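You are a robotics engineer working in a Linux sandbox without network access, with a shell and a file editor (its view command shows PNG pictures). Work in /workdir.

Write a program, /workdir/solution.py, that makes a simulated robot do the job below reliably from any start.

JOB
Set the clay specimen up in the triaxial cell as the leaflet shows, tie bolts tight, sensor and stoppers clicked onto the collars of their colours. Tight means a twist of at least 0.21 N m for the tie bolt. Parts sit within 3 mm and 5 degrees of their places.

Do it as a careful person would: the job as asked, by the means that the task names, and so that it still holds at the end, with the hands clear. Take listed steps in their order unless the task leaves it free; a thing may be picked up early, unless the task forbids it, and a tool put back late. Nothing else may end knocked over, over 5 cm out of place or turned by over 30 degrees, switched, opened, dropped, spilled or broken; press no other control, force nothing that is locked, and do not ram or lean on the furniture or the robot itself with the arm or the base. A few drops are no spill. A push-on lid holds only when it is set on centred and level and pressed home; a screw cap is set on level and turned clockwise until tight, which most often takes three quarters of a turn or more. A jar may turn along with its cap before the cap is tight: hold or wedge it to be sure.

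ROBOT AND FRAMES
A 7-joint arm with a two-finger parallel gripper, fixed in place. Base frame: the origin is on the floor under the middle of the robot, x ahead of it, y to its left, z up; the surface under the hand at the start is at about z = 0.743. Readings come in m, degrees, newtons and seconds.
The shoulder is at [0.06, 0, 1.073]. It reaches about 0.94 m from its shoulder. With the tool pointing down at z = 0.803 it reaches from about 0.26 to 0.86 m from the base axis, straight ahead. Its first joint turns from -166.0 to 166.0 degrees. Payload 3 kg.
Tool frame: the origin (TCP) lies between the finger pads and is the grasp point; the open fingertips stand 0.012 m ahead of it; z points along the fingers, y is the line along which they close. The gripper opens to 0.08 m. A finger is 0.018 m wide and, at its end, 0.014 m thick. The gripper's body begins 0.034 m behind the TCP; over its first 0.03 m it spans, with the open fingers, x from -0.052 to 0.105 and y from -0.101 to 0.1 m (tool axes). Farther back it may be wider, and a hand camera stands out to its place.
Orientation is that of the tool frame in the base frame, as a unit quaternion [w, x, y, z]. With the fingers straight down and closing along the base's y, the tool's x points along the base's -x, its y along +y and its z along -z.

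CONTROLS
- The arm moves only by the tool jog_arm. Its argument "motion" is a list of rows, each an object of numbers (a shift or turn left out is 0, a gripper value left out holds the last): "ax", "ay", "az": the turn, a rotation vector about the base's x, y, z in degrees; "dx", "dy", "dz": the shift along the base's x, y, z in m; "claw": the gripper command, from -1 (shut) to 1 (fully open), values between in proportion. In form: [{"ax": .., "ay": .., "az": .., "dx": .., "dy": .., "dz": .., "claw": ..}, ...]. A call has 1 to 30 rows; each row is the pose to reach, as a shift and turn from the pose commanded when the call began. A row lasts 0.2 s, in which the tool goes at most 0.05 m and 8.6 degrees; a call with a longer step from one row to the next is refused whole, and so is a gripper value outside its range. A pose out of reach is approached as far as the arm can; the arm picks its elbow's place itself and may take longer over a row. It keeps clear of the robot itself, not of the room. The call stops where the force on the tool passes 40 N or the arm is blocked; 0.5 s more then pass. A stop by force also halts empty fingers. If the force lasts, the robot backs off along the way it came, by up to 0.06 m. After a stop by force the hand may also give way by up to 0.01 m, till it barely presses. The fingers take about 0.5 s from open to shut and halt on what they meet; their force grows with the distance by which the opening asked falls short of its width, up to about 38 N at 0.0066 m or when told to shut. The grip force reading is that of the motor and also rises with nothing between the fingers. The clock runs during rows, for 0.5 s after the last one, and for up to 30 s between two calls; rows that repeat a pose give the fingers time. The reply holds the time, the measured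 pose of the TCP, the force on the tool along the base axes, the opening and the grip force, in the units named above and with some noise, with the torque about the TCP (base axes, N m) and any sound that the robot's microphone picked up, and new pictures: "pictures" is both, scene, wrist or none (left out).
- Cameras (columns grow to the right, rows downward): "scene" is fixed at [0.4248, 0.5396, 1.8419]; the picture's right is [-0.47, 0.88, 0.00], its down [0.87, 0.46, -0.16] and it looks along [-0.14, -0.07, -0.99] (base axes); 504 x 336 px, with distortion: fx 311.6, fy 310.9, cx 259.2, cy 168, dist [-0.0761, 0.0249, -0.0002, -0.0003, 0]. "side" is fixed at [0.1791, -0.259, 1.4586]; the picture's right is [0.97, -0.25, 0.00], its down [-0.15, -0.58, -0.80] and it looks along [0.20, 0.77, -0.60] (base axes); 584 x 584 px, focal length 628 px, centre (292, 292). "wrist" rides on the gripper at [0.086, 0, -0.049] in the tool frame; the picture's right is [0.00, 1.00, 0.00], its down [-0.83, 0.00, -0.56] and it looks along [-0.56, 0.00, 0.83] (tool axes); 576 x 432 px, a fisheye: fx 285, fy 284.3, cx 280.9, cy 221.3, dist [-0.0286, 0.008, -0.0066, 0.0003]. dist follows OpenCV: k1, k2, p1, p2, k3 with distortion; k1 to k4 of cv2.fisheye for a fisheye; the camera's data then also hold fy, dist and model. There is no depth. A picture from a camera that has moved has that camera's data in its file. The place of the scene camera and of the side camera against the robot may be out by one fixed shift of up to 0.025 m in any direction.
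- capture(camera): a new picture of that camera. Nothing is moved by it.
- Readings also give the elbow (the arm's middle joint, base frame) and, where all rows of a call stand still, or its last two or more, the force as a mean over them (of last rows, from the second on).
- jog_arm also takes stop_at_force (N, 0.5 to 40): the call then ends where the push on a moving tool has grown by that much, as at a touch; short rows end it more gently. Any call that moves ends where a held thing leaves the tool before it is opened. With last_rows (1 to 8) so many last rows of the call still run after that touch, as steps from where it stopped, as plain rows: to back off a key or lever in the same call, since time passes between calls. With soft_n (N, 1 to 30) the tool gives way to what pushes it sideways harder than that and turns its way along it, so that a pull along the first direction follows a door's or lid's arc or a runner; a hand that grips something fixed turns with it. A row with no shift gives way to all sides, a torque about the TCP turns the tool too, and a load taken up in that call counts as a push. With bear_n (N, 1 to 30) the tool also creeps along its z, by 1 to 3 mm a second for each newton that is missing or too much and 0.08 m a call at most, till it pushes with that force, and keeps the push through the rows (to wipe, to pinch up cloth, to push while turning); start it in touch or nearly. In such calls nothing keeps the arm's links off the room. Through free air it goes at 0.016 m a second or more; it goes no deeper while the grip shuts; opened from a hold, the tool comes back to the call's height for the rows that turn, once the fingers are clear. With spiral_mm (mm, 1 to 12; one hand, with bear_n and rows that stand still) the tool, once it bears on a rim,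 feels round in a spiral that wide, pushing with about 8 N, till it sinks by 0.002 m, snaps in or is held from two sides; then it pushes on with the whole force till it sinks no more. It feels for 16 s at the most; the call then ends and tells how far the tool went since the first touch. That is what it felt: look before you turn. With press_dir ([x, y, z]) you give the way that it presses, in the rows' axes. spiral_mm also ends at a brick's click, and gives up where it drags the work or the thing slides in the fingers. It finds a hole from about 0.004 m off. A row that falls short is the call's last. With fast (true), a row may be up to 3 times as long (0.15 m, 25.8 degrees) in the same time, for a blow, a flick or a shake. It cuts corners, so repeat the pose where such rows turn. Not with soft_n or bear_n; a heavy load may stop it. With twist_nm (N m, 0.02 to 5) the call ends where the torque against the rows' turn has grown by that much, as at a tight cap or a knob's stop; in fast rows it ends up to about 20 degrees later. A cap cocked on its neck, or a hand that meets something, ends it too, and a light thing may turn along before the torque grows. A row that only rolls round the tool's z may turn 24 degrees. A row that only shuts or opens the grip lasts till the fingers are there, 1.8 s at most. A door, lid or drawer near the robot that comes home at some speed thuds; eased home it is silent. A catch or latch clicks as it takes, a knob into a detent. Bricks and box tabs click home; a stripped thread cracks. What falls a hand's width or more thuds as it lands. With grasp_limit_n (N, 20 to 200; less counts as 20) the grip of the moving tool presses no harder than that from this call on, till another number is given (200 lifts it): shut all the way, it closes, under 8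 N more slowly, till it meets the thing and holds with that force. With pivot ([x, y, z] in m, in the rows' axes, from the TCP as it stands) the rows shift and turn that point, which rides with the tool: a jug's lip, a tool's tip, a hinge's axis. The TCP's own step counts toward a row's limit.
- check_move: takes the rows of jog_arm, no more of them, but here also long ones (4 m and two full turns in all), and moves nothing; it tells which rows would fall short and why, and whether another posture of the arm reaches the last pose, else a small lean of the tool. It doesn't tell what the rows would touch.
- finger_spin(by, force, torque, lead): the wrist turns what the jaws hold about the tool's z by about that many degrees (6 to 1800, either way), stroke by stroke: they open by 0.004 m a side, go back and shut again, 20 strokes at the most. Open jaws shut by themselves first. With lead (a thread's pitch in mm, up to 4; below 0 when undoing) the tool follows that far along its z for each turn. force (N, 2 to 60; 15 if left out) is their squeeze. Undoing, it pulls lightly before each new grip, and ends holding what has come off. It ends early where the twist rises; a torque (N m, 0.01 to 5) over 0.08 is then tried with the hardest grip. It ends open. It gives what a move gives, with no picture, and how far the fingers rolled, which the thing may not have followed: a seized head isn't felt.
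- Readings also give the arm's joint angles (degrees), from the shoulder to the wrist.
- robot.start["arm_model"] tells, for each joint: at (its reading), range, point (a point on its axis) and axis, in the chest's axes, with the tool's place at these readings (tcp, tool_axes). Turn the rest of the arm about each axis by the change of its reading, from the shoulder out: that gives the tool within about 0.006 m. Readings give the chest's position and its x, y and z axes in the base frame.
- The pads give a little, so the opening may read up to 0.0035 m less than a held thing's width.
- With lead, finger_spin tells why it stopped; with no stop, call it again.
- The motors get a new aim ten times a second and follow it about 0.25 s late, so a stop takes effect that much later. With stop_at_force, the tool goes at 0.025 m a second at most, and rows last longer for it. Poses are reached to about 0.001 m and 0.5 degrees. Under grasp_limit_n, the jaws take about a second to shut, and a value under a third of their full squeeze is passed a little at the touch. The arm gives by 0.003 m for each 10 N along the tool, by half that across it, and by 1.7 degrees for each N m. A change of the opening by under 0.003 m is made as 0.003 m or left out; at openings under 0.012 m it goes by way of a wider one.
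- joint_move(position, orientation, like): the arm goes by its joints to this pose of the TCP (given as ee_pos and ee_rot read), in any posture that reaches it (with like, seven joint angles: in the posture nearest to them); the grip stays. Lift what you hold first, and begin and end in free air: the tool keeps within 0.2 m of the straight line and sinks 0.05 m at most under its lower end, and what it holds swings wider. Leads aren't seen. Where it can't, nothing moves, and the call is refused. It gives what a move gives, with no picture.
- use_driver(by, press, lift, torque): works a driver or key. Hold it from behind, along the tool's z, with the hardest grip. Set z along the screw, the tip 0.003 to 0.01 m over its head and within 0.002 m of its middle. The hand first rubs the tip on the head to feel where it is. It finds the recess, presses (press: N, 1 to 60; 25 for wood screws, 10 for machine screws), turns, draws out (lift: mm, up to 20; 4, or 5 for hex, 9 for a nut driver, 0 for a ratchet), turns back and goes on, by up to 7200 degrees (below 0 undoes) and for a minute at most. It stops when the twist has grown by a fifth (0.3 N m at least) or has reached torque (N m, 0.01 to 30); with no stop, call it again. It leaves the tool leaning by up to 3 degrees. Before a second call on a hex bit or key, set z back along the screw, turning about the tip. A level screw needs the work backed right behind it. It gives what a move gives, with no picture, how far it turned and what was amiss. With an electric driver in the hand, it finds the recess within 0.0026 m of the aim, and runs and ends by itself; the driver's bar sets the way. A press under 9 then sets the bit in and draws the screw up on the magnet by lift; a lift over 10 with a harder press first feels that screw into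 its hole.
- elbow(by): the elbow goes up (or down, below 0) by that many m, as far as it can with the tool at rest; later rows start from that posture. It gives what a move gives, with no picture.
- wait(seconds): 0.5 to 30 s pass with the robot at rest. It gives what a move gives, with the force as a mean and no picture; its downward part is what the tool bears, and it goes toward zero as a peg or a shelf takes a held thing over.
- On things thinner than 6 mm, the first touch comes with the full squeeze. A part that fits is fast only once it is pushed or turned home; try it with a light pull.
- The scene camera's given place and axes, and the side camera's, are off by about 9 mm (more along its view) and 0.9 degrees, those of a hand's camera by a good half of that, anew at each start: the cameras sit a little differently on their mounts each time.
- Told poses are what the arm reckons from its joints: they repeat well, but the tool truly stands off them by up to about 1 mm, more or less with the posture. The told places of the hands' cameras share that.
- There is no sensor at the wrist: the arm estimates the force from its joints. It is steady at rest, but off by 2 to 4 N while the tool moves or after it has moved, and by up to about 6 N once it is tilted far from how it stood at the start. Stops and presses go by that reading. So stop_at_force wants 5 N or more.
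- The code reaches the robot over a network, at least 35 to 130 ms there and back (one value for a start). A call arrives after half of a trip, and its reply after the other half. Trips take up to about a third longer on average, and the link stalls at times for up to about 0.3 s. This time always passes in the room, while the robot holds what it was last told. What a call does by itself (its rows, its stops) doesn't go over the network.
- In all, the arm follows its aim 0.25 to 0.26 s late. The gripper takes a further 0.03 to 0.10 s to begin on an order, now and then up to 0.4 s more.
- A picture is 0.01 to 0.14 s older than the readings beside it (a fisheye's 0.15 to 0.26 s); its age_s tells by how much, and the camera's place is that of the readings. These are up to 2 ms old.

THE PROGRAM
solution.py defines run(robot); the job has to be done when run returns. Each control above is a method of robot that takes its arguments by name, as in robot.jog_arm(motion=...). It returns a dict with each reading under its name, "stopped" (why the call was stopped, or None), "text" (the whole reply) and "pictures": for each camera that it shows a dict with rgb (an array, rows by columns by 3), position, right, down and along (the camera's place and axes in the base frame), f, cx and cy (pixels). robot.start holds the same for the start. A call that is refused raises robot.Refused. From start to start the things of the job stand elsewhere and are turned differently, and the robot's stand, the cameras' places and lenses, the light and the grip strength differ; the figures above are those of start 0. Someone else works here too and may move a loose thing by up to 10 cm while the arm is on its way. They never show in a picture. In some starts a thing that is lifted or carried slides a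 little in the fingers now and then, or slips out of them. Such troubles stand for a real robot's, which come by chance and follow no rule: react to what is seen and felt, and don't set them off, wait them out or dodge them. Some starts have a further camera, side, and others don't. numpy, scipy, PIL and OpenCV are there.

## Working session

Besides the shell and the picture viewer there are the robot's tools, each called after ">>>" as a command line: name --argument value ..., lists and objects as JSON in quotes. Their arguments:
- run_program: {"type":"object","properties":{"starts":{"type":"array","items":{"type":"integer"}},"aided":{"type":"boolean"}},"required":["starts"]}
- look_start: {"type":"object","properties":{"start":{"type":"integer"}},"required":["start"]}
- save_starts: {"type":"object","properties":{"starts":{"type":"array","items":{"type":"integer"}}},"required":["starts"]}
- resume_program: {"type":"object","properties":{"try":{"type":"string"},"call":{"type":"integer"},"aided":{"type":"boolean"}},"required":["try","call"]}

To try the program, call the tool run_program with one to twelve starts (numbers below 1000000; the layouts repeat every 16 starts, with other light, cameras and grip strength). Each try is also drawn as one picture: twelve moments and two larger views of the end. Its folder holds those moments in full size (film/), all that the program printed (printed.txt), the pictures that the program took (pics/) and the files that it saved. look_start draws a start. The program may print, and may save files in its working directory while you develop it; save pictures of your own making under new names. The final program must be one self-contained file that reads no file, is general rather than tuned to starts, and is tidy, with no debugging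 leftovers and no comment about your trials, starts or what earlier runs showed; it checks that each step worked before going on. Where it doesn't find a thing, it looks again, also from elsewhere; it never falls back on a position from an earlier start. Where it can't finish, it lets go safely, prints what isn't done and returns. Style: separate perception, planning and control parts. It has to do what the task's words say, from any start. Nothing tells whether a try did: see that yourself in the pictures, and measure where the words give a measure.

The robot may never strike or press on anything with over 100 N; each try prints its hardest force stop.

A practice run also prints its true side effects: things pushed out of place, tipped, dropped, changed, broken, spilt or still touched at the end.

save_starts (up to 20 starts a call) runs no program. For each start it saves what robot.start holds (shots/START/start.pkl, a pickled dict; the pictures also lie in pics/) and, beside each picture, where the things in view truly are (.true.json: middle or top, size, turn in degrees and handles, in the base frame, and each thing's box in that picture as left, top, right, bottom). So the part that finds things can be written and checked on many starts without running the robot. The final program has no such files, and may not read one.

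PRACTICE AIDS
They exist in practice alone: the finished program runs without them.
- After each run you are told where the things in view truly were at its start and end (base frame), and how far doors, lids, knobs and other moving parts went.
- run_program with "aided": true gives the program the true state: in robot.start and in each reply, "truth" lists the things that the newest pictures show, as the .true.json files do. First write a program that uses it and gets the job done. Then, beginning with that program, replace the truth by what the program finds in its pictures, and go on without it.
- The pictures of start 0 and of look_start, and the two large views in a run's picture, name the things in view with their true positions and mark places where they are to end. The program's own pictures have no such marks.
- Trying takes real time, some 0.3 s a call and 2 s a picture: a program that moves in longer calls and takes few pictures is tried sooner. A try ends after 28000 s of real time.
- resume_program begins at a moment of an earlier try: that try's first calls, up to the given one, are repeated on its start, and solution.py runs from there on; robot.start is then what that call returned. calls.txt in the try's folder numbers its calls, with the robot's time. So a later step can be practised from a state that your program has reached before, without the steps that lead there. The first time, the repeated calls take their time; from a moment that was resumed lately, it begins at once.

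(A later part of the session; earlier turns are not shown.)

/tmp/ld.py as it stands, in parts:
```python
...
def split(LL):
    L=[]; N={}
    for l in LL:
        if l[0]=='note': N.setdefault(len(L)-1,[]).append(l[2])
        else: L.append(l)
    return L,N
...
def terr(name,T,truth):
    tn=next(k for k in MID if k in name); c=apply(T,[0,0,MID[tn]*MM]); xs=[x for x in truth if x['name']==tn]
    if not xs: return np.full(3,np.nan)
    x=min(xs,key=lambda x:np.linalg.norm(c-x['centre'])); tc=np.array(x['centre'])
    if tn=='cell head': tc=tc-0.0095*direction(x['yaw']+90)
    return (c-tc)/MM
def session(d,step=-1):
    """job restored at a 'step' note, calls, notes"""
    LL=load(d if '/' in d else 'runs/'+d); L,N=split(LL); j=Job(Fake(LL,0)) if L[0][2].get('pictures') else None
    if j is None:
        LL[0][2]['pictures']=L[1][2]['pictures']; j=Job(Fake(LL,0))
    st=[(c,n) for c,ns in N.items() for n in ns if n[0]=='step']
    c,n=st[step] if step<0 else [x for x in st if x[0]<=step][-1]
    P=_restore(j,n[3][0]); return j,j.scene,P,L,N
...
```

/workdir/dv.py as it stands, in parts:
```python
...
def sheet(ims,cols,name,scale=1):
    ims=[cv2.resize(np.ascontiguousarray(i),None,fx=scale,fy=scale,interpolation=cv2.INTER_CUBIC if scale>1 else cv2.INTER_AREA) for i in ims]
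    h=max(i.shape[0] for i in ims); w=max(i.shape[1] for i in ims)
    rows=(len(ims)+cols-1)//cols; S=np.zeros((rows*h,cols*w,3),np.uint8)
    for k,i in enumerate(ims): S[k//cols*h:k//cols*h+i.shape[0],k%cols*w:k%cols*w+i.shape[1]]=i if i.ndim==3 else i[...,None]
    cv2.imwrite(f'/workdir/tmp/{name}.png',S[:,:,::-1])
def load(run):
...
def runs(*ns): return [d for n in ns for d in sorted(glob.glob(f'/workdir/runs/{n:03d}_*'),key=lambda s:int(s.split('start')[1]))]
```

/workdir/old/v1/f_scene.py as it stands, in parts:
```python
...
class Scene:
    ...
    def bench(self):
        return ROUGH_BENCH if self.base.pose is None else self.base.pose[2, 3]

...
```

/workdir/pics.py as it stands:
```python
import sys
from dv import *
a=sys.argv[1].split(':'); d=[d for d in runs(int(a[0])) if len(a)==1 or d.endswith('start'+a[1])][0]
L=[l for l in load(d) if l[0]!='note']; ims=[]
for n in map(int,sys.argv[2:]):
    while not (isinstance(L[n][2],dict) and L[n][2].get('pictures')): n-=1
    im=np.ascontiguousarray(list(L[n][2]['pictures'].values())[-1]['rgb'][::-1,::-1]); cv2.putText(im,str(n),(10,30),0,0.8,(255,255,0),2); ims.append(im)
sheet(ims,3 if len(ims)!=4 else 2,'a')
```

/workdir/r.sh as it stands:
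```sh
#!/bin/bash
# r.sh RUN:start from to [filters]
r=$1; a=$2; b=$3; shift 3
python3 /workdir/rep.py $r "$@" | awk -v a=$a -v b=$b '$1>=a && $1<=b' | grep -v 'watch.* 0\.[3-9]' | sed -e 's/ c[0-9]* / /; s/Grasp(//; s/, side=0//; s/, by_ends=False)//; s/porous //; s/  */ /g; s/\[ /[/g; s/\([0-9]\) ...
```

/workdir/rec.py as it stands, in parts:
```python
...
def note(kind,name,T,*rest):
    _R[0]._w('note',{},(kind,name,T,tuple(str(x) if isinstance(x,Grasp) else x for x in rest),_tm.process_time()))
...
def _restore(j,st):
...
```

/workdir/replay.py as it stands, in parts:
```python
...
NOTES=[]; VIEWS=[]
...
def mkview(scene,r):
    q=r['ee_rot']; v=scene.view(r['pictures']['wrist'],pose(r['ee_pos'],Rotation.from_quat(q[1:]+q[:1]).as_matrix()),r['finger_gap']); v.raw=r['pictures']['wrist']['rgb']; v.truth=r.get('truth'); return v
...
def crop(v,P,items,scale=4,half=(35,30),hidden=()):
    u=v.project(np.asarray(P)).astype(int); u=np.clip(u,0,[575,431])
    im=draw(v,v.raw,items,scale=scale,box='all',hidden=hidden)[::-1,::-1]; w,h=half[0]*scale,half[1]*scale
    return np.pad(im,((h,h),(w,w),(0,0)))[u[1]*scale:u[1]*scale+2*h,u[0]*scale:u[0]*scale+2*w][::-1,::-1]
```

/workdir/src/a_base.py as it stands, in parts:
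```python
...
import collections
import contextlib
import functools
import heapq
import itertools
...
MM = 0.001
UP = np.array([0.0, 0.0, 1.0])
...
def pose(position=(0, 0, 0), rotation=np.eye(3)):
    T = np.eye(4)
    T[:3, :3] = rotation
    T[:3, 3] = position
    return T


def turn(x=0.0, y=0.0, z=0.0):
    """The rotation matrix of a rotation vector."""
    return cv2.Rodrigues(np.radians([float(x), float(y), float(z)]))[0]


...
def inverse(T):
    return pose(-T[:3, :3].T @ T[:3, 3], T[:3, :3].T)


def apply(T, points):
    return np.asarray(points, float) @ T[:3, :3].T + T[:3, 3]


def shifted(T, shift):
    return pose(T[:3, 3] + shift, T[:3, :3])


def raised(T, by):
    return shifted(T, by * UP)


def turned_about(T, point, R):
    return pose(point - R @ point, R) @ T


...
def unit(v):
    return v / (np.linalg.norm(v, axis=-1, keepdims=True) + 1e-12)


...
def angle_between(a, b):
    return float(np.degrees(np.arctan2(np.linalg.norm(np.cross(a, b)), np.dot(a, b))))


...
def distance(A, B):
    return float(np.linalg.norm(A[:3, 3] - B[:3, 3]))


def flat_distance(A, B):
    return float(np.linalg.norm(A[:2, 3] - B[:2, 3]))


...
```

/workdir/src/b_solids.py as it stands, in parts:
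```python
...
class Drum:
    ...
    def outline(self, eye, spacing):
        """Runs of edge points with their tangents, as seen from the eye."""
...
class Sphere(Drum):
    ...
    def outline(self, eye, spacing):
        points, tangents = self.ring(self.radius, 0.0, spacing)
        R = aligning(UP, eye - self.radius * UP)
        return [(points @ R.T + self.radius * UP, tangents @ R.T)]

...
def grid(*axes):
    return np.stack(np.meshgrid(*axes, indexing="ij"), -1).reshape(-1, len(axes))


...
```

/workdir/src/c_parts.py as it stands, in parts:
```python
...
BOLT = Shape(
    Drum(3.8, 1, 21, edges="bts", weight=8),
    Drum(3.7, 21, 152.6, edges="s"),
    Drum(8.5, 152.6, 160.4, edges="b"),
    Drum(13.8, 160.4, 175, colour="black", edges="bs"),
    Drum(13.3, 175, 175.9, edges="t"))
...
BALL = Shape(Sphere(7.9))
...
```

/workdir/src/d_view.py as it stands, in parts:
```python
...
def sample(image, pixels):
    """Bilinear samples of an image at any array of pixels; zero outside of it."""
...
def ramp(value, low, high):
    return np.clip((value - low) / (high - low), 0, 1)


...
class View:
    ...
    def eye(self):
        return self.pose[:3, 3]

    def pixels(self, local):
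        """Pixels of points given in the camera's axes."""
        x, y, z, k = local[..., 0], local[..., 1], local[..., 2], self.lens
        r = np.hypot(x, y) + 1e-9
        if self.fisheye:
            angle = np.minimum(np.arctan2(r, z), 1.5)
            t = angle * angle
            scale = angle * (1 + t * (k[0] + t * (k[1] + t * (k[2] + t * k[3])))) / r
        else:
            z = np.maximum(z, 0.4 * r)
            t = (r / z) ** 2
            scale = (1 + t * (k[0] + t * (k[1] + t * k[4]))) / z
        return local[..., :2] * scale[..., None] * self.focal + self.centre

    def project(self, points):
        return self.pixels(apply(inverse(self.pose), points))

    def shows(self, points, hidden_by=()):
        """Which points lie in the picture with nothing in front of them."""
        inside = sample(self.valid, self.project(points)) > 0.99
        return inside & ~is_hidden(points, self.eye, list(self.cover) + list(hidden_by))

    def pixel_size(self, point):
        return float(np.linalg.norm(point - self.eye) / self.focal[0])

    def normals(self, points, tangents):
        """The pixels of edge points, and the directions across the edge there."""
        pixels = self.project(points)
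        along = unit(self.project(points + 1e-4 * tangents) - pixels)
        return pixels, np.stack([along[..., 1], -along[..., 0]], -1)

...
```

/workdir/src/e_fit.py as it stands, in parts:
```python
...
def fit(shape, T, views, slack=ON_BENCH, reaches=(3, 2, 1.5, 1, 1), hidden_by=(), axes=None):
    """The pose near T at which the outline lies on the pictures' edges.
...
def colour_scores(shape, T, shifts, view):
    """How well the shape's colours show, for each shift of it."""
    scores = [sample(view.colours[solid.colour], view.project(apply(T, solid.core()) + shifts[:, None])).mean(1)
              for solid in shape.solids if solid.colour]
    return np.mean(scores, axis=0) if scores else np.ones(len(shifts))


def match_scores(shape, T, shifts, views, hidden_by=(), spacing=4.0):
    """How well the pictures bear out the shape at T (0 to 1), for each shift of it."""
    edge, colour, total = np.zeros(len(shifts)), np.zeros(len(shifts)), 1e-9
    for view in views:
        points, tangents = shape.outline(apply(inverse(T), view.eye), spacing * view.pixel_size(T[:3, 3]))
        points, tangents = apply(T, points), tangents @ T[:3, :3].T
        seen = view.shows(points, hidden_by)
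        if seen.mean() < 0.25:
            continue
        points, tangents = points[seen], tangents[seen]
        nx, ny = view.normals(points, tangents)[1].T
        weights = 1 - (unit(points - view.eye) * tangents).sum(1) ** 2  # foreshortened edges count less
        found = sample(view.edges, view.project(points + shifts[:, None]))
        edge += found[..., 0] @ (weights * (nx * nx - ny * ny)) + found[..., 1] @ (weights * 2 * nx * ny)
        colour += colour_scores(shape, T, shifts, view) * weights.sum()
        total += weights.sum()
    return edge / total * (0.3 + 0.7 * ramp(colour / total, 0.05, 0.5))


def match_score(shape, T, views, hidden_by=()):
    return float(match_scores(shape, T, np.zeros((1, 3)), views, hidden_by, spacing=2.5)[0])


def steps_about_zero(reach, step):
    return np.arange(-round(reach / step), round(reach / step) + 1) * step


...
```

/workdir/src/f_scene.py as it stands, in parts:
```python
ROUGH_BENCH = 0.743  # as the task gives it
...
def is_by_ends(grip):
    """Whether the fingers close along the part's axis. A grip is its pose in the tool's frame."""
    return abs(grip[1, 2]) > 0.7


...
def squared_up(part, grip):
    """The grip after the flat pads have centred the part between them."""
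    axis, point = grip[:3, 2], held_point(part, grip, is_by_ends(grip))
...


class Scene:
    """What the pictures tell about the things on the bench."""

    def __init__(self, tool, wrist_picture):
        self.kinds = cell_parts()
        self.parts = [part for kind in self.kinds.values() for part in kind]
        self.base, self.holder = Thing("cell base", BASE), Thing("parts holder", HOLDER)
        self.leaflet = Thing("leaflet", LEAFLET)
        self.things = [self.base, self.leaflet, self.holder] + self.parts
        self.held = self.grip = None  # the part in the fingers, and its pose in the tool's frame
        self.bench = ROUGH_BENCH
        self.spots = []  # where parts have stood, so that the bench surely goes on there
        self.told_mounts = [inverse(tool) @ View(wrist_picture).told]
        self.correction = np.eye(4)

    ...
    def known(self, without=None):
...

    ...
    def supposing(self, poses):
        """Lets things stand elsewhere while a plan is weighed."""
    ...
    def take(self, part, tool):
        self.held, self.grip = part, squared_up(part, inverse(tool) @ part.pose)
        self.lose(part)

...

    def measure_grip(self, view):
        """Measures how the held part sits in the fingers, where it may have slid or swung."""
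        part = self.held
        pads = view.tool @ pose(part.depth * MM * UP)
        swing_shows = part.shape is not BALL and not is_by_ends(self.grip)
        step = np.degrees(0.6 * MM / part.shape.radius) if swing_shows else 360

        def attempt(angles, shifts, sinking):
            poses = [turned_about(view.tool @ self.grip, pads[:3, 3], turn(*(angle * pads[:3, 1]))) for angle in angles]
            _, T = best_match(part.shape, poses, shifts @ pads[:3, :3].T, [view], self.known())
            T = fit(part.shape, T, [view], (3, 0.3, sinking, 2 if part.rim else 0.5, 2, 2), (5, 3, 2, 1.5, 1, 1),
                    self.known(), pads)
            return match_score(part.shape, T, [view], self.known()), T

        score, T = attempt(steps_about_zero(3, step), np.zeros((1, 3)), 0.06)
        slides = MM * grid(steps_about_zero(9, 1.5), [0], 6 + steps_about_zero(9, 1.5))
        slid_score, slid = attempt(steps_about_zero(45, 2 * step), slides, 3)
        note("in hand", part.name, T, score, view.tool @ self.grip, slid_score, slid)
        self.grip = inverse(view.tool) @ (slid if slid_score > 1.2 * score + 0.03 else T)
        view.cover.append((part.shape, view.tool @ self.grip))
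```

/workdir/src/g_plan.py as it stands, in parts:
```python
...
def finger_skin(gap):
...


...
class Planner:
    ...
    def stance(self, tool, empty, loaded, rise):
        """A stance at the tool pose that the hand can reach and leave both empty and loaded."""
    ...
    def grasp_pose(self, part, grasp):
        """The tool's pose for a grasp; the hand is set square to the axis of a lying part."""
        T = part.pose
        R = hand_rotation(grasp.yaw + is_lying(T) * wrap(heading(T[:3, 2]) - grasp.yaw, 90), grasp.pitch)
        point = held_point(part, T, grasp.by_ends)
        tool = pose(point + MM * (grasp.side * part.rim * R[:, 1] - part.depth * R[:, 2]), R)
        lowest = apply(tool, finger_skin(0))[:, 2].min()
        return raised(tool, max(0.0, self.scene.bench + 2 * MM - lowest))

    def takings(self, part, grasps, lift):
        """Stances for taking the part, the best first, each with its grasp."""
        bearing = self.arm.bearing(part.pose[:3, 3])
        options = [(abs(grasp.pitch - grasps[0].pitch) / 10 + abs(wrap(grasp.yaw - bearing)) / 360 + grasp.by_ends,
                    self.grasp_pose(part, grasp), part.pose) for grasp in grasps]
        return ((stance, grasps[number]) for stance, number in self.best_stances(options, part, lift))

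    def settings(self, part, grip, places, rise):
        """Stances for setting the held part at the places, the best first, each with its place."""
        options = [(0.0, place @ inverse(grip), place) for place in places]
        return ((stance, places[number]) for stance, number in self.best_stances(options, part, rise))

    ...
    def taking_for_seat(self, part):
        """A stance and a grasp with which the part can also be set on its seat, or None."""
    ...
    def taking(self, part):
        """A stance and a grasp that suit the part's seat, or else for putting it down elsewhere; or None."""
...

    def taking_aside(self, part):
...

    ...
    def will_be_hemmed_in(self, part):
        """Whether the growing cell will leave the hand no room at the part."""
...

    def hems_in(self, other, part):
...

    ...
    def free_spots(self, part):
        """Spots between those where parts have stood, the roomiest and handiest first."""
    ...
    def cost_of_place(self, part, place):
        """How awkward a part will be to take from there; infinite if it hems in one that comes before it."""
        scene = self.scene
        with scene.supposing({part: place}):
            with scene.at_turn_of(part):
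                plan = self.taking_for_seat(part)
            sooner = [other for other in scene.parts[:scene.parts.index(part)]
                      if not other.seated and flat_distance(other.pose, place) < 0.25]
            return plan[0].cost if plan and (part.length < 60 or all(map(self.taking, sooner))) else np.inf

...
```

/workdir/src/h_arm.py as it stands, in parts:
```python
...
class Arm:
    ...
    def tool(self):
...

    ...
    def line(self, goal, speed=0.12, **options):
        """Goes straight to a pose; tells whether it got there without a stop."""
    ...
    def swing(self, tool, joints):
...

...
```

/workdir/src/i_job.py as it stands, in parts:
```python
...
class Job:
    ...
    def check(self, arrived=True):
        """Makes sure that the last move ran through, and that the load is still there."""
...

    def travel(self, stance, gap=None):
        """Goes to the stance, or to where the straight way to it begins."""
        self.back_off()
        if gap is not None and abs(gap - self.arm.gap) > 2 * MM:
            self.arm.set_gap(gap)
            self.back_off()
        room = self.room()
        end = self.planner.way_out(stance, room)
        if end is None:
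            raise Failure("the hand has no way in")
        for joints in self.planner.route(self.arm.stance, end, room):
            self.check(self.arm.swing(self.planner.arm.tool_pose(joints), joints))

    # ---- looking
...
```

```bash
cd /workdir && python3 pics.py 19:2 269 && cp tmp/a.png tmp/b.png && python3 pics.py 19:6 277 284 286 293 296 && python3 -c "
import cv2
a=cv2.imread('tmp/a.png'); b=cv2.imread('tmp/b.png'); a[432:,1152:]=b[:,:576]; cv2.imwrite('tmp/a.png',a)"; cat src/b_solids.py | sed -n 1,204p
```

```text
# ======================================================================================
# Shapes
# ======================================================================================

class Drum:
    """An upright cylinder or tube in a part's own frame, given in millimetres."""

    def __init__(self, radius, bottom, top, at=(0, 0), bore=0.0, colour=None, edges="bts", weight=1):
        self.radius, self.bottom, self.top, self.bore = radius * MM, bottom * MM, top * MM, bore * MM
        self.at = np.array(at, float) * MM
        self.colour = colour
        self.edges = edges  # which edges show: b(ottom), t(op), s(ides), i(nner top)
        self.weight = weight  # how many times its rings count in a fit

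    def ring(self, radius, z, spacing):
        a = np.linspace(0, 2 * np.pi, max(8, int(2 * np.pi * radius / spacing)), endpoint=False)
        c, s = np.cos(a), np.sin(a)
        return np.c_[self.at[0] + radius * c, self.at[1] + radius * s, z + 0 * a], np.c_[-s, c, 0 * a]

    def outline(self, eye, spacing):
        """Runs of edge points with their tangents, as seen from the eye."""
        rings = {"b": (self.radius, self.bottom), "t": (self.radius, self.top), "i": (self.bore, self.top)}
        runs = [self.ring(*rings[edge], spacing / self.weight) for edge in self.edges if edge in rings]
        toward = eye[:2] - self.at
        if "s" in self.edges and np.linalg.norm(toward) > 1.05 * self.radius:
            half = np.arccos(self.radius / np.linalg.norm(toward))
            for a in np.arctan2(toward[1], toward[0]) + np.array([-half, half]):
                foot = self.at + self.radius * np.array([np.cos(a), np.sin(a)])
                runs.append(line_run(np.r_[foot, self.bottom], np.r_[foot, self.top], spacing))
        return runs

    def hides(self, points, eye, grow):
        ray, offset = eye - points, points[:, :2] - self.at
        a = (ray[:, :2] ** 2).sum(1) + 1e-14
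        b = (ray[:, :2] * offset).sum(1)
        square = b * b - a * ((offset ** 2).sum(1) - (self.radius + grow) ** 2)
        root = np.sqrt(np.maximum(square, 0))
        ends = (np.array([[self.bottom - grow], [self.top + grow]]) - points[:, 2]) / (ray[:, 2] + 1e-12)
        enter = np.maximum(np.maximum((-b - root) / a, ends.min(0)), 0)
        leave = np.minimum(np.minimum((-b + root) / a, ends.max(0)), 1)
        return (square > 0) & (enter < leave)

    def gap_to(self, points):
        r = np.linalg.norm(points[:, :2] - self.at, axis=1)
        across = np.maximum(r - self.radius, self.bore - r if self.bore else -1)
        along = np.maximum(points[:, 2] - self.top, self.bottom - points[:, 2])
        return outside_distance(np.c_[across, along])

    def skin(self, spacing):
        """Points on the surface."""
        count = max(1, int(np.ceil((self.top - self.bottom) / spacing)))
        rings = [(self.radius, z) for z in np.linspace(self.bottom, self.top, count + 1)]
        rings += itertools.product(np.arange(self.radius - spacing, self.bore, -spacing), (self.bottom, self.top))
        return np.vstack([self.ring(r, z, spacing)[0] for r, z in rings])

    def core(self):
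        """Points well inside, which show the solid's colour from any side."""
        r = (self.radius + self.bore) / 2
        heights = self.bottom + np.array([0.3, 0.7]) * (self.top - self.bottom)
        return np.vstack([self.ring(r, z, 1.0)[0] for z in heights])


class Sphere(Drum):
    """A ball that rests on its frame's origin."""

    def __init__(self, radius):
        super().__init__(radius, 0, 2 * radius)

    def outline(self, eye, spacing):
        points, tangents = self.ring(self.radius, 0.0, spacing)
        R = aligning(UP, eye - self.radius * UP)
        return [(points @ R.T + self.radius * UP, tangents @ R.T)]

    def hides(self, points, eye, grow):
        ray, offset = unit(eye - points), self.radius * UP - points
        nearest = np.maximum((ray * offset).sum(1), 0)[:, None] * ray
        return np.linalg.norm(offset - nearest, axis=1) < 0.98 * self.radius + grow


class Block:
    """A box in a part's own frame, given in millimetres."""

    def __init__(self, low, high, colour=None, edges="t"):
        self.low, self.high = np.array(low, float) * MM, np.array(high, float) * MM
        self.colour = colour
        self.edges = edges  # which edges show: b(ottom), t(op)

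    def outline(self, eye, spacing):
        (x0, y0, z0), (x1, y1, z1) = self.low, self.high
        runs = []
        for edge in self.edges:
            z = z1 if edge == "t" else z0
            corners = np.array([[x0, y0, z], [x1, y0, z], [x1, y1, z], [x0, y1, z]])
            runs += [line_run(corners[i - 1], corners[i], spacing) for i in range(4)]
        return runs

    def hides(self, points, eye, grow):
        ends = (np.array([[self.low - grow], [self.high + grow]]) - points) / (eye - points + 1e-12)
        return np.maximum(ends.min(0).max(1), 0) < np.minimum(ends.max(0).min(1), 1)

    def gap_to(self, points):
        return outside_distance(np.maximum(points - self.high, self.low - points))

    def skin(self, spacing):
        counts = np.ceil((self.high - self.low) / spacing).astype(int) + 1
        points = grid(*map(np.linspace, self.low, self.high, counts))
        return points[self.gap_to(points) > -1e-9]

    def core(self):
        return self.low + grid([0.1, 0.3, 0.7, 0.9], [0.25, 0.75], [0.9]) * (self.high - self.low)


class Easel(Block):
    """A box whose front leans back, so that its top edge stands at y = back."""

    def __init__(self, low, high, back):
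        super().__init__(low, high)
        self.back = back * MM
        self.front = unit(np.array([0, self.low[2] - self.high[2], self.back - self.low[1]]))

    def outline(self, eye, spacing):
        (x0, y0, z0), (x1, _, z1) = self.low, self.high
        corners = np.array([[x0, y0, z0], [x1, y0, z0], [x1, self.back, z1], [x0, self.back, z1]])
        return [line_run(corners[i - 1], corners[i], spacing) for i in range(4)]

    def hides(self, points, eye, grow):
        before, eye_before = (points - self.low) @ self.front, (eye - self.low) @ self.front
        through = points + (before / (before - eye_before + 1e-12))[:, None] * (eye - points)
        return (before * np.sign(eye_before) < -MM) & (super().gap_to(through) < grow)

    def gap_to(self, points):
        return np.maximum(super().gap_to(points), (points - self.low) @ self.front)


class Lines:
    """Straight edges without a body: each path is a list of corners in millimetres."""

    colour = None

    def __init__(self, *paths):
        self.paths = [np.array(path, float) * MM for path in paths]

    def outline(self, eye, spacing):
        return [line_run(a, b, spacing) for path in self.paths for a, b in zip(path, path[1:])]

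    def hides(self, points, eye, grow):
        return np.zeros(len(points), bool)


def grid(*axes):
    return np.stack(np.meshgrid(*axes, indexing="ij"), -1).reshape(-1, len(axes))


def line_run(start, end, spacing):
    count = max(1, int(np.linalg.norm(end - start) / spacing))
    shares = (np.arange(count)[:, None] + 0.5) / count
    return start + shares * (end - start), np.tile(unit(end - start), (count, 1))


def outside_distance(excess):
    return np.linalg.norm(np.maximum(excess, 0), axis=1) + np.minimum(excess.max(1), 0)


class Shape:
    """A rigid thing made of drums and blocks."""

    def __init__(self, *solids, fused=(), clear=False):
        self.solids = solids + tuple(fused)
        self.fused = fused  # solids cast in one piece, with no edges between their tops
        self.clear = clear

    def outline(self, eye, spacing):
        """The edge points that the eye sees, and their tangents."""
        runs = [run for solid in self.solids for run in solid.outline(eye, spacing)]
        points, tangents = (np.vstack(column) for column in zip(*runs))
        seen = ~self.hides(points, eye, -0.1 * MM)
        for solid in self.fused:
            seen &= (solid.gap_to(points - 0.2 * MM * UP) > -0.1 * MM) | (solid.gap_to(points) > 0.1 * MM)
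        return points[seen], tangents[seen]

    def hides(self, points, eye, grow):
        if self.clear:
            return np.zeros(len(points), bool)
        return np.any([solid.hides(points, eye, grow) for solid in self.solids], axis=0)

    def gap_to(self, points):
        return np.min([solid.gap_to(points) for solid in self.solids], axis=0)

    def skin(self, spacing):
        return np.vstack([solid.skin(spacing) for solid in self.solids])

    def points(self):
        return self.skin(10 * MM)

    def middle(self):
        return (self.points.min(0) + self.points.max(0)) / 2

    def radius(self):
        return np.linalg.norm(self.points - self.middle, axis=1).max()
```

View /workdir/tmp/a.png

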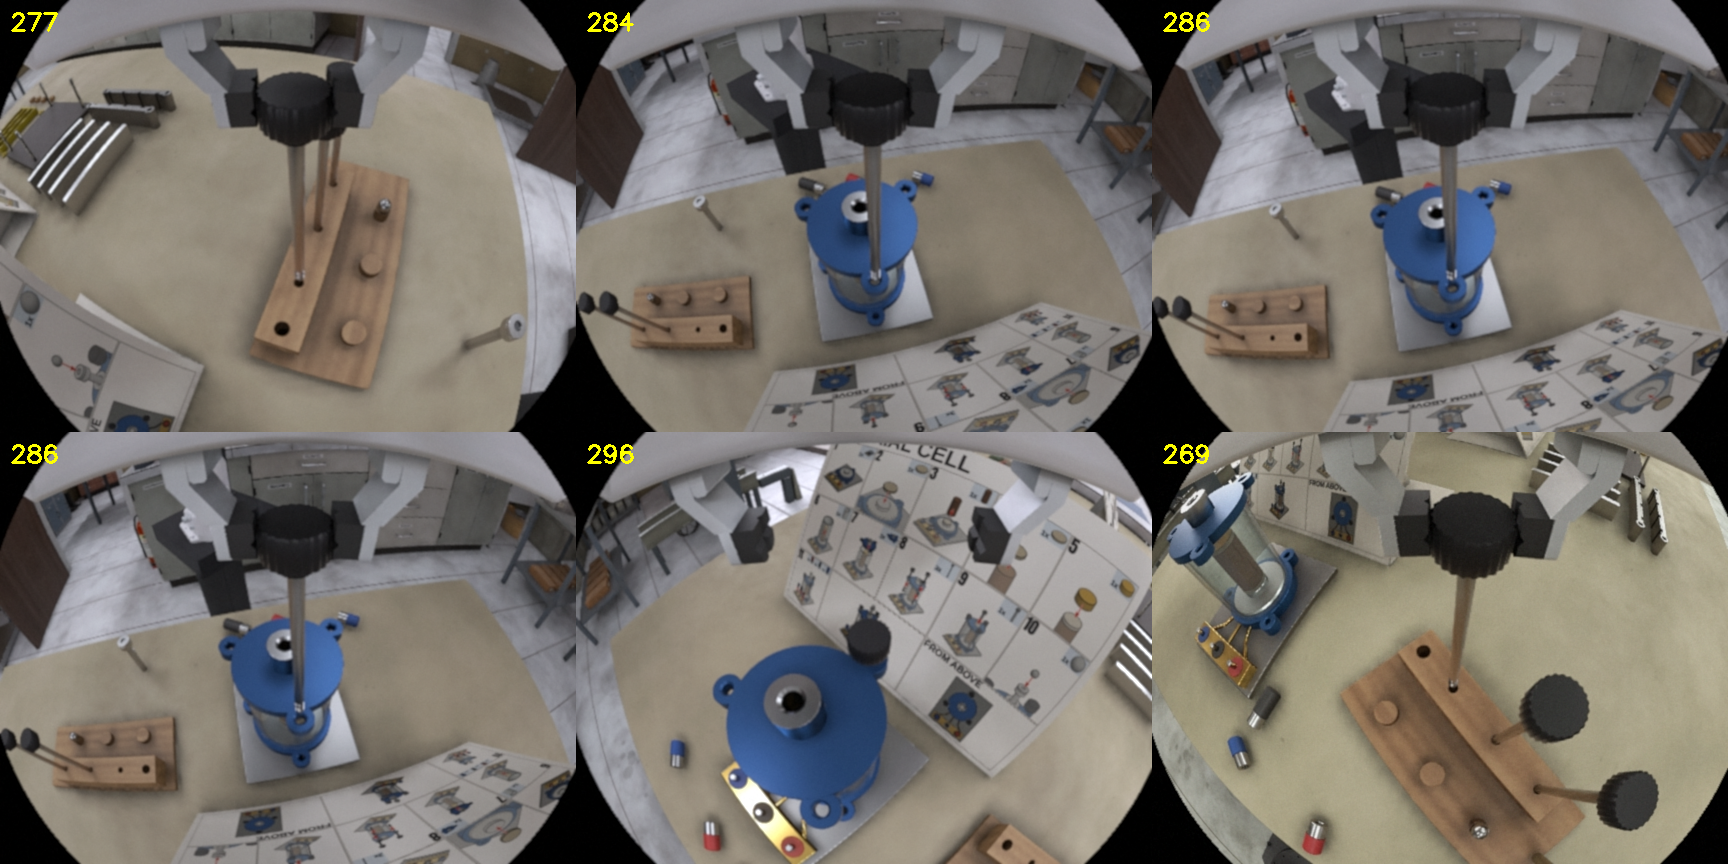

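```bash
cd /workdir && cat > /tmp/b1.py <<'E'
exec(open('/tmp/ld.py').read())
ims=[]
for d,cs in (('019_start2',[269]),('019_start6',[277,281,284,286])):
    j,S,P,L,N=session(d,cs[0])
    for c in cs:
        v=mkview(S,L[c][2]); T=[n for n in N[c] if n[0]=='in hand'][0][2]
        ims+= [crop(v,T[:3,3],[(BALL,raised(T,5))],8,(16,22)),crop(v,T[:3,3],[(BOLT,T)],8,(16,22))]
sheet(ims[0::2]+ims[1::2],5,'a')
E
python3 /tmp/b1.py
```

```text
(no output)
```

View /workdir/tmp/a.png

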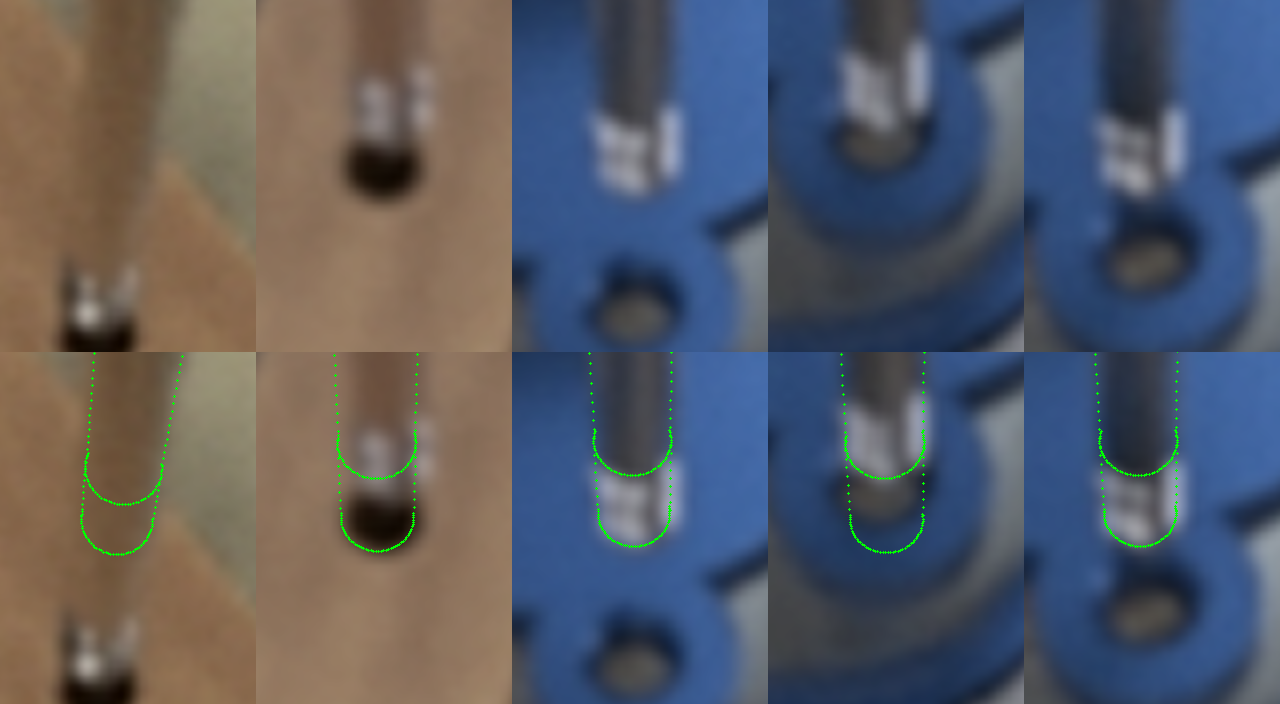

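```bash
cd /workdir && ./r.sh 19:1 50 168 pick park setback step search; cat > /tmp/p1.py <<'E'
exec(open('/tmp/ld.py').read())
j,S,P,L,N=session('019_start1',165); pl=j.planner
p=P['top platen']; w=P['cell wall']
print(p.pose[:3,3],w.pose[:3,3])
print(pl.taking_for_seat(p),pl.taking_aside(p),pl.will_be_hemmed_in(w),pl.hems_in(w,p))
with S.supposing({w:raised(w.pose,-1)}): print(pl.taking(p))
print(pl.cost_of_place(w,w.pose)); print(pl.free_spots(w))
E
python3 /tmp/p1.py
```

```text
55 t133 step set the lower disc in 
57 t139 pick lower disc yaw=330, pitch=10 [-16 51 -2 92 -2 28 15]
83 t178 step set the clay specimen in 
85 t182 pick clay specimen yaw=30, pitch=0 [23 32 0 119 0 29 -7]
112 t223 step set the upper disc in 
114 t228 pick upper disc yaw=330, pitch=10 [-22 52 -1 88 -1 29 8]
141 t279 step set the top platen in 
143 t284 pick cell wall yaw=15, pitch=0, side=-1 [12 52 -0 71 0 57 -3]
152 t296 park cell wall [0.6 0.22 0.73] [22 31 -0 109 -0 40 -83]
164 t314 step set the top platen in 
168 t327 pick cell wall yaw=15, pitch=0, side=1 [27 26 0 119 0 36 12]
[0.844 0.339 0.732] [0.6   0.22  0.732]
None None False True
(Stance(tool=array([[ 0.837,  0.259,  0.483,  0.841],
       [ 0.224, -0.966,  0.129,  0.338],
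       [ 0.5  ,  0.   , -0.866,  0.749],
       [ 0.   ,  0.   ,  0.   ,  1.   ]]), joints=array([  26.304,   75.694,   -4.726,   54.84 ,   -3.109,   20.053, -166.015]), cost=np.float64(5.200286400633369)), Grasp(yaw=195, pitch=-30, side=0, by_ends=False))
0.5574390556058884
[array([0.74 , 0.22 , 0.732]), array([ 0.54 , -0.1  ,  0.732]), array([0.8  , 0.26 , 0.732]), array([0.76 , 0.3  , 0.732]), array([ 0.6  , -0.1  ,  0.732]), array([0.56 , 0.08 , 0.732]), array([ 0.6  , -0.2  ,  0.732]), array([0.6  , 0.22 , 0.732])]
```

```bash
cd /workdir && cat > /tmp/q.py <<'E'
exec(open('/tmp/ld.py').read())
j,S,P,L,N=session('019_start2',269)
for c in (269,270,271,273,275):
    k,kw,r=L[c]; print(c,k,{a:np.round(b,3).tolist() for a,b in kw.items() if k=='joint_move'}, r if isinstance(r,str) else (r['ee_pos'],r['joint angles']))
E
python3 /tmp/q.py; ./r.sh 19:2 280 310 | cut -c1-130 | tail -9
```

```text
269 jog_arm {} ([0.7431, 0.2586, 0.9641], [22.1, 45.7, 0.5, 64.4, -6.9, 78.3, -35.7])
270 joint_move {'position': [0.743, 0.259, 1.091], 'orientation': [-0.078, -0.498, 0.863, -0.045], 'like': [22.446, 47.195, 0.375, 43.122, -6.568, 97.872, -37.693]} ([0.7432, 0.2586, 1.0906], [22.3, 47.4, 0.6, 42.9, -6.9, 98.0, -37.7])
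271 joint_move {'position': [0.682, 0.416, 1.076], 'orientation': [-0.129, -0.03, 0.974, 0.181], 'like': [27.385, 44.161, -0.438, 53.828, 25.636, 87.154, 21.094]} it found no way there; nothing moved
273 joint_move {'position': [0.682, 0.415, 1.076], 'orientation': [-0.126, -0.029, 0.976, 0.176], 'like': [27.495, 44.203, -0.49, 53.557, 24.982, 87.193, 21.393]} it found no way there; nothing moved
275 joint_move {'position': [0.683, 0.415, 1.077], 'orientation': [-0.124, -0.028, 0.977, 0.173], 'like': [27.668, 44.205, -0.672, 53.442, 24.671, 87.19, 21.596]} it found no way there; nothing moved
284 t516 set tie bolt 1 [33 51 -1 70 60 66 68]
285 REFUSED joint_move it found no way there; nothing moved
285 t516 setback set the tie bolt 1 in joint_move was refused: it found no way there; nothing moved
285 t516 park tie bolt 1 [0.3 0.74 0.73] [83 58 1 61 -56 74 -66]
289 t524 in hand tie bolt 1 err [-49.5 7.9 -18.8] tilt 0.9/43 0.682 moved [1.9 -0.3 -0.3] 0.6 0.706 moved [37.2 -4.9 -3.7] 12.5
290 t525 in hand tie bolt 1 err [-47.3 7.6 -18.7] tilt 2.4/43 0.675 moved [4.5 -0.6 0.3] 1.5 0.67 moved [4.5 -0.6 -0.3] 1.5
292 t527 in hand tie bolt 1 err [-45.8 8.2 -17.3] tilt 1.6/40 0.698 moved [4.3 -0.6 -0 ] 1.4 0.723 moved [46.2 -6.4 -5.5] 15.6
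294 t529 in hand tie bolt 1 err [-45.9 7.4 -15.9] tilt 0.2/38 0.7 moved [1.1 -0.1 0 ] 0.4 0.724 moved [51.6 -6.7 -8.1] 17.5
296 t532 down tie bolt 1 [-0.8 0.1 -1.2] [0 0 0] [-1.7, 0.7, 1.1]
```

```bash
cd /workdir && cat > ed.py <<'E'
import glob
def sub(f,old,new,n=1):
    f=glob.glob(f'/workdir/src/{f}*.py')[0]; s=open(f).read()
    assert s.count(old)>=1 and (n==0 or s.count(old)==n),(f,old,s.count(old))
    open(f,'w').write(s.replace(old,new))
def block(f,start,end,new):
    f=glob.glob(f'/workdir/src/{f}*.py')[0]; s=open(f).read()
    assert s.count(start)==1,(start,s.count(start))
    a=s.index(start); b=len(s) if end is None else s.index(end,a+1)
    open(f,'w').write(s[:a]+new+s[b:])
E
python3 - <<'E'
from ed import *
block('e_','def match_scores(','def match_score(','''def edge_support(shape, T, shifts, view, hidden_by, spacing):
    """How long a stretch of the outline has edges under it, for each shift, and how long a stretch is in view."""
    points, tangents = shape.outline(apply(inverse(T), view.eye), spacing)
    points, tangents = apply(T, points), tangents @ T[:3, :3].T
    seen = view.shows(points, hidden_by)
    if seen.mean() < 0.25 and seen.sum() * spacing < 80 * view.pixel_size(T[:3, 3]):
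        return np.zeros(len(shifts)), 0.0
    points, tangents = points[seen], tangents[seen]
    nx, ny = view.normals(points, tangents)[1].T
    weights = 1 - (unit(points - view.eye) * tangents).sum(1) ** 2  # foreshortened edges count less
    found = sample(view.edges, view.project(points + shifts[:, None]))
    return found[..., 0] @ (weights * (nx * nx - ny * ny)) + found[..., 1] @ (weights * 2 * nx * ny), weights.sum()


def match_scores(shape, T, shifts, views, hidden_by=(), spacing=4.0):
    """How well the pictures bear out the shape at T (0 to 1), for each shift of it."""
    edge, colour, total = np.zeros(len(shifts)), np.zeros(len(shifts)), 1e-9
    for view in views:
        found, shown = edge_support(shape, T, shifts, view, hidden_by, spacing * view.pixel_size(T[:3, 3]))
        if shown:
            edge, colour, total = edge + found, colour + shown * colour_scores(shape, T, shifts, view), total + shown
    return edge / total * (0.3 + 0.7 * ramp(colour / total, 0.05, 0.5))


''')
sub('d_','''    def pixels(self, local):''','''    def carried_to(self, tool, hidden_by):
        """The view as if the tool had stood elsewhere, with all that hides things moved along."""
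        view, move = copy.copy(self), tool @ inverse(self.tool)
        view.tool, view.pose = tool, move @ self.pose
        view.cover = [(shape, move @ T) for shape, T in self.cover + hidden_by]
        return view

    def pixels(self, local):''')
sub('a_','import contextlib\n','import contextlib\nimport copy\n')
block('f_','    def measure_grip(',None,'''    def measure_grip(self, view):
        """Measures how the held part sits in the fingers, by this view and the last ones from near by."""
        self.glances = [glance for glance in self.glances[-2:] if distance(glance[0], view.tool) < 0.06]
        self.glances.append((view.tool, view.carried_to(np.eye(4), self.known())))
        before = self.grip
        self.grip = find_grip(self.held, self.grip, [glance[1] for glance in self.glances])
        note("in hand", self.held.name, view.tool @ self.grip, match_score(self.held.shape, self.grip, [self.glances[-1][1]]), view.tool @ before)
        view.cover.append((self.held.shape, view.tool @ self.grip))


''')
sub('f_','''class Scene:''','''def find_grip(part, grip, views):
    """How a part sits in the fingers, from views in the tool's frame: as before, unless it has plainly slid."""
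    pads, spacing = pose(part.depth * MM * UP), MM + part.shape.radius / 100

    def evidence(T, shifts):
        found, shown = map(sum, zip(*(edge_support(part.shape, T, shifts, view, (), spacing) for view in views)))
        return found - 0.7 * part.sure * shown

    def fitted(T, sinking):
        T = fit(part.shape, T, views, (3, 0.3, sinking, 2 if part.rim else 0.5, 2, 2), (4, 3, 2, 1.5, 1, 1), axes=pads)
        return float(evidence(T, np.zeros((1, 3)))[0]), T

    swing_shows = part.shape is not BALL and not is_by_ends(grip)
    swung = [turned_about(grip, pads[:3, 3], turn(y=angle))
             for angle in steps_about_zero(45 * swing_shows, np.degrees(MM / part.shape.radius))]
    slides = MM * grid(steps_about_zero(9, 1), [0], 6 + steps_about_zero(9, 1))
    table = np.array([evidence(T, slides) for T in swung])
    row, column = np.unravel_index(table.argmax(), table.shape)
    (for_same, same), (for_slid, slid) = fitted(grip, 0.06), fitted(shifted(swung[row], slides[column]), 3)
    note("grip", part.name, None, for_same, for_slid, ((slid[:3, 3] - same[:3, 3]) / MM).round(1), angle_between(slid[:3, 2], same[:3, 2]))
    return slid if for_slid > for_same + 0.2 * abs(for_slid) else same


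class Scene:''')
sub('f_','''        self.bench = ROUGH_BENCH
''','''        self.glances = []  # the latest views of the held part in the tool's frame, each after the tool's pose
        self.bench = ROUGH_BENCH
''')
sub('f_','''        self.held, self.grip = part, squared_up(part, inverse(tool) @ part.pose)
''','''        self.held, self.grip, self.glances = part, squared_up(part, inverse(tool) @ part.pose), []
''')
sub('g_','flat_distance(other.pose, place) < 0.25]','flat_distance(other.pose, place) < 0.45]')
block('g_','''        tool = pose(point + MM * (grasp.side''','    def takings','''        return self.off_bench(pose(point + MM * (grasp.side * part.rim * R[:, 1] - part.depth * R[:, 2]), R))

    def off_bench(self, tool):
        """The tool's pose, raised if need be till the fingertips clear the bench."""
        return raised(tool, max(0.0, self.scene.bench + 1.5 * MM - apply(tool, finger_skin(0))[:, 2].min()))

''')
sub('g_','''        options = [(0.0, place @ inverse(grip), place) for place in places]
''','''        options = [(0.0, tool, tool @ grip) for tool in (self.off_bench(place @ inverse(grip)) for place in places)]
''')
sub('i_','''            self.check(self.arm.swing(self.planner.arm.tool_pose(joints), joints))
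''','''            self.check(self.swing(joints))
''')
sub('i_','''    def travel(self''','''    def swing(self, joints):
        """Goes to a posture by the joints or, where the robot refuses that, feels its way along the same path."""
        start, tool_pose = self.arm.stance.joints, self.planner.arm.tool_pose
        try:
            return self.arm.swing(tool_pose(joints), joints)
        except Failure:
            path = np.linspace(start, joints, int(np.abs(joints - start).max() / 10) + 2)[1:]
            return all(self.arm.line(tool_pose(posture), stop_at_force=10) for posture in path)

    def travel(self''')
E
cat > /tmp/g1.py <<'E'
exec(open('/tmp/ld.py').read())
# replays in-hand measurement over recorded runs
def held_seqs(d):
    LL=load(d); L,N=split(LL); out=[]; cur=None; last={}
    for c in sorted(N):
        for n in N[c]:
            if n[0]=='confirm': last[n[1]]=n[2]
            if n[0]=='gap': cur=dict(name=n[1],c=c,pose=last[n[1]],calls=[]); out.append(cur)
            if n[0]=='in hand' and cur: cur['calls'].append(c)
    return out
def go(d,names):
    seqs=held_seqs(d); j,S,P,L,N=session(d,0)
    st=[(c,n) for c,ns in N.items() for n in ns if n[0]=='step']
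    for q in seqs:
        if not q['calls'] or names and not any(x in q['name'] for x in names): continue
        _restore(j,[x for x in st if x[0]<=q['c']][-1][1][3][0])
        p=P[q['name']]; p.pose=q['pose']; j.arm.reply=L[q['c']][2]; S.take(p,j.arm.tool)
        for c in q['calls'][:7]:
            t=time.time(); v=mkview(S,L[c][2]); S.measure_grip(v); T=v.tool@S.grip; g=NOTES[-2]
            print(d[-10:],c,p.name[-12:],terr(p.name,T,v.truth).round(1),'swing %.1f'%np.degrees(np.arctan2(S.grip[0,2],-S.grip[2,2])),'ev %.0f %.0f'%g[3:5],g[5],'%.1f'%g[6],'%.1fs'%(time.time()-t))
if __name__=='__main__':
    a=sys.argv[1].split(':')
    for d in runs(int(a[0])):
        if len(a)==1 or d.split('start')[1] in a[1].split(','): go(d,sys.argv[2:])
E
python3 /tmp/g1.py 19:2,6 bolt wall
```

```text
019_start2 209 cell wall [ 0.3 -0.2 -0.3] swing 0.1 ev 95 111 [-2.5 -0.2  9.3] 2.4 1.8s
019_start2 214 cell wall [ 0.2 -0.3  0.4] swing 0.2 ev 50 57 [0.  0.1 0.9] 0.2 1.6s
019_start2 215 cell wall [ 0.3 -0.3  0.2] swing 0.2 ev 106 114 [0.  0.1 0.7] 0.2 3.4s
019_start2 217 cell wall [ 0.7 -0.4 -0.9] swing 0.1 ev 168 169 [0.1 0.1 0.4] 0.1 5.4s
019_start2 219 cell wall [ 0.9 -0.4 -0.6] swing 0.1 ev 169 166 [0.1 0.1 0.2] 0.1 4.7s
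019_start2 269 tie bolt 1 [ 3.3  2.8 -0.7] swing 12.5 ev 37 27 [-13.8  -1.4  -1. ] 4.2 1.1s
019_start2 272 tie bolt 1 [2.7 2.7 0.2] swing 11.9 ev 48 22 [-85.   -1.1 -46.6] 34.2 1.1s
019_start2 274 tie bolt 1 [2.5 2.6 0.2] swing 11.7 ev 88 42 [-84.3  -0.2 -48.3] 34.7 2.2s
019_start2 276 tie bolt 1 [2.6 2.6 0.2] swing 11.7 ev 128 63 [-87.7  -0.  -50.9] 36.1 3.1s
019_start2 278 tie bolt 1 [2.5 2.5 0.2] swing 11.7 ev 117 60 [-88.8   0.  -51.8] 36.5 3.1s
019_start2 280 tie bolt 1 [2.6 2.6 0.2] swing 11.7 ev 119 63 [-89.    0.  -51.7] 36.5 3.3s
019_start2 282 tie bolt 1 [2.6 2.6 0.2] swing 11.7 ev 119 62 [-88.7   0.  -51.5] 36.4 3.2s
019_start6 216 cell wall [0.8 2.1 1. ] swing -19.8 ev 110 110 [-0. -0.  0.] 0.0 1.8s
019_start6 221 cell wall [1.7 0.9 0.9] swing -19.8 ev 57 66 [2.  0.2 0.7] 6.2 1.7s
019_start6 222 cell wall [1.8 0.9 0.8] swing -19.9 ev 120 132 [1.9 0.2 0.6] 6.0 4.0s
019_start6 224 cell wall [1.7 0.1 0.9] swing -20.0 ev 181 197 [1.9 0.2 0.5] 6.0 6.0s
019_start6 226 cell wall [2.  0.  0.6] swing -20.0 ev 184 201 [ 1.8  0.8 -0.4] 5.5 5.0s
019_start6 277 tie bolt 1 [ 2.3  2.1 -0. ] swing -2.3 ev 62 86 [ 5.8 -0.2  0.6] 2.2 1.3s
019_start6 281 tie bolt 1 [-1.4  2.3 -1. ] swing -0.9 ev 50 91 [-8.6  0.2  1.3] 2.3 1.3s
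019_start6 282 tie bolt 1 [-1.3  2.4 -1. ] swing -0.8 ev 175 175 [-0. -0. -0.] 0.0 2.6s
019_start6 284 tie bolt 1 [-1.3  2.4 -1. ] swing -0.8 ev 251 251 [ 0.  0. -0.] 0.0 4.0s
019_start6 286 tie bolt 1 [-0.5  2.5 -0.8] swing -0.8 ev 252 252 [ 0.  0. -0.] 0.0 3.9s
```

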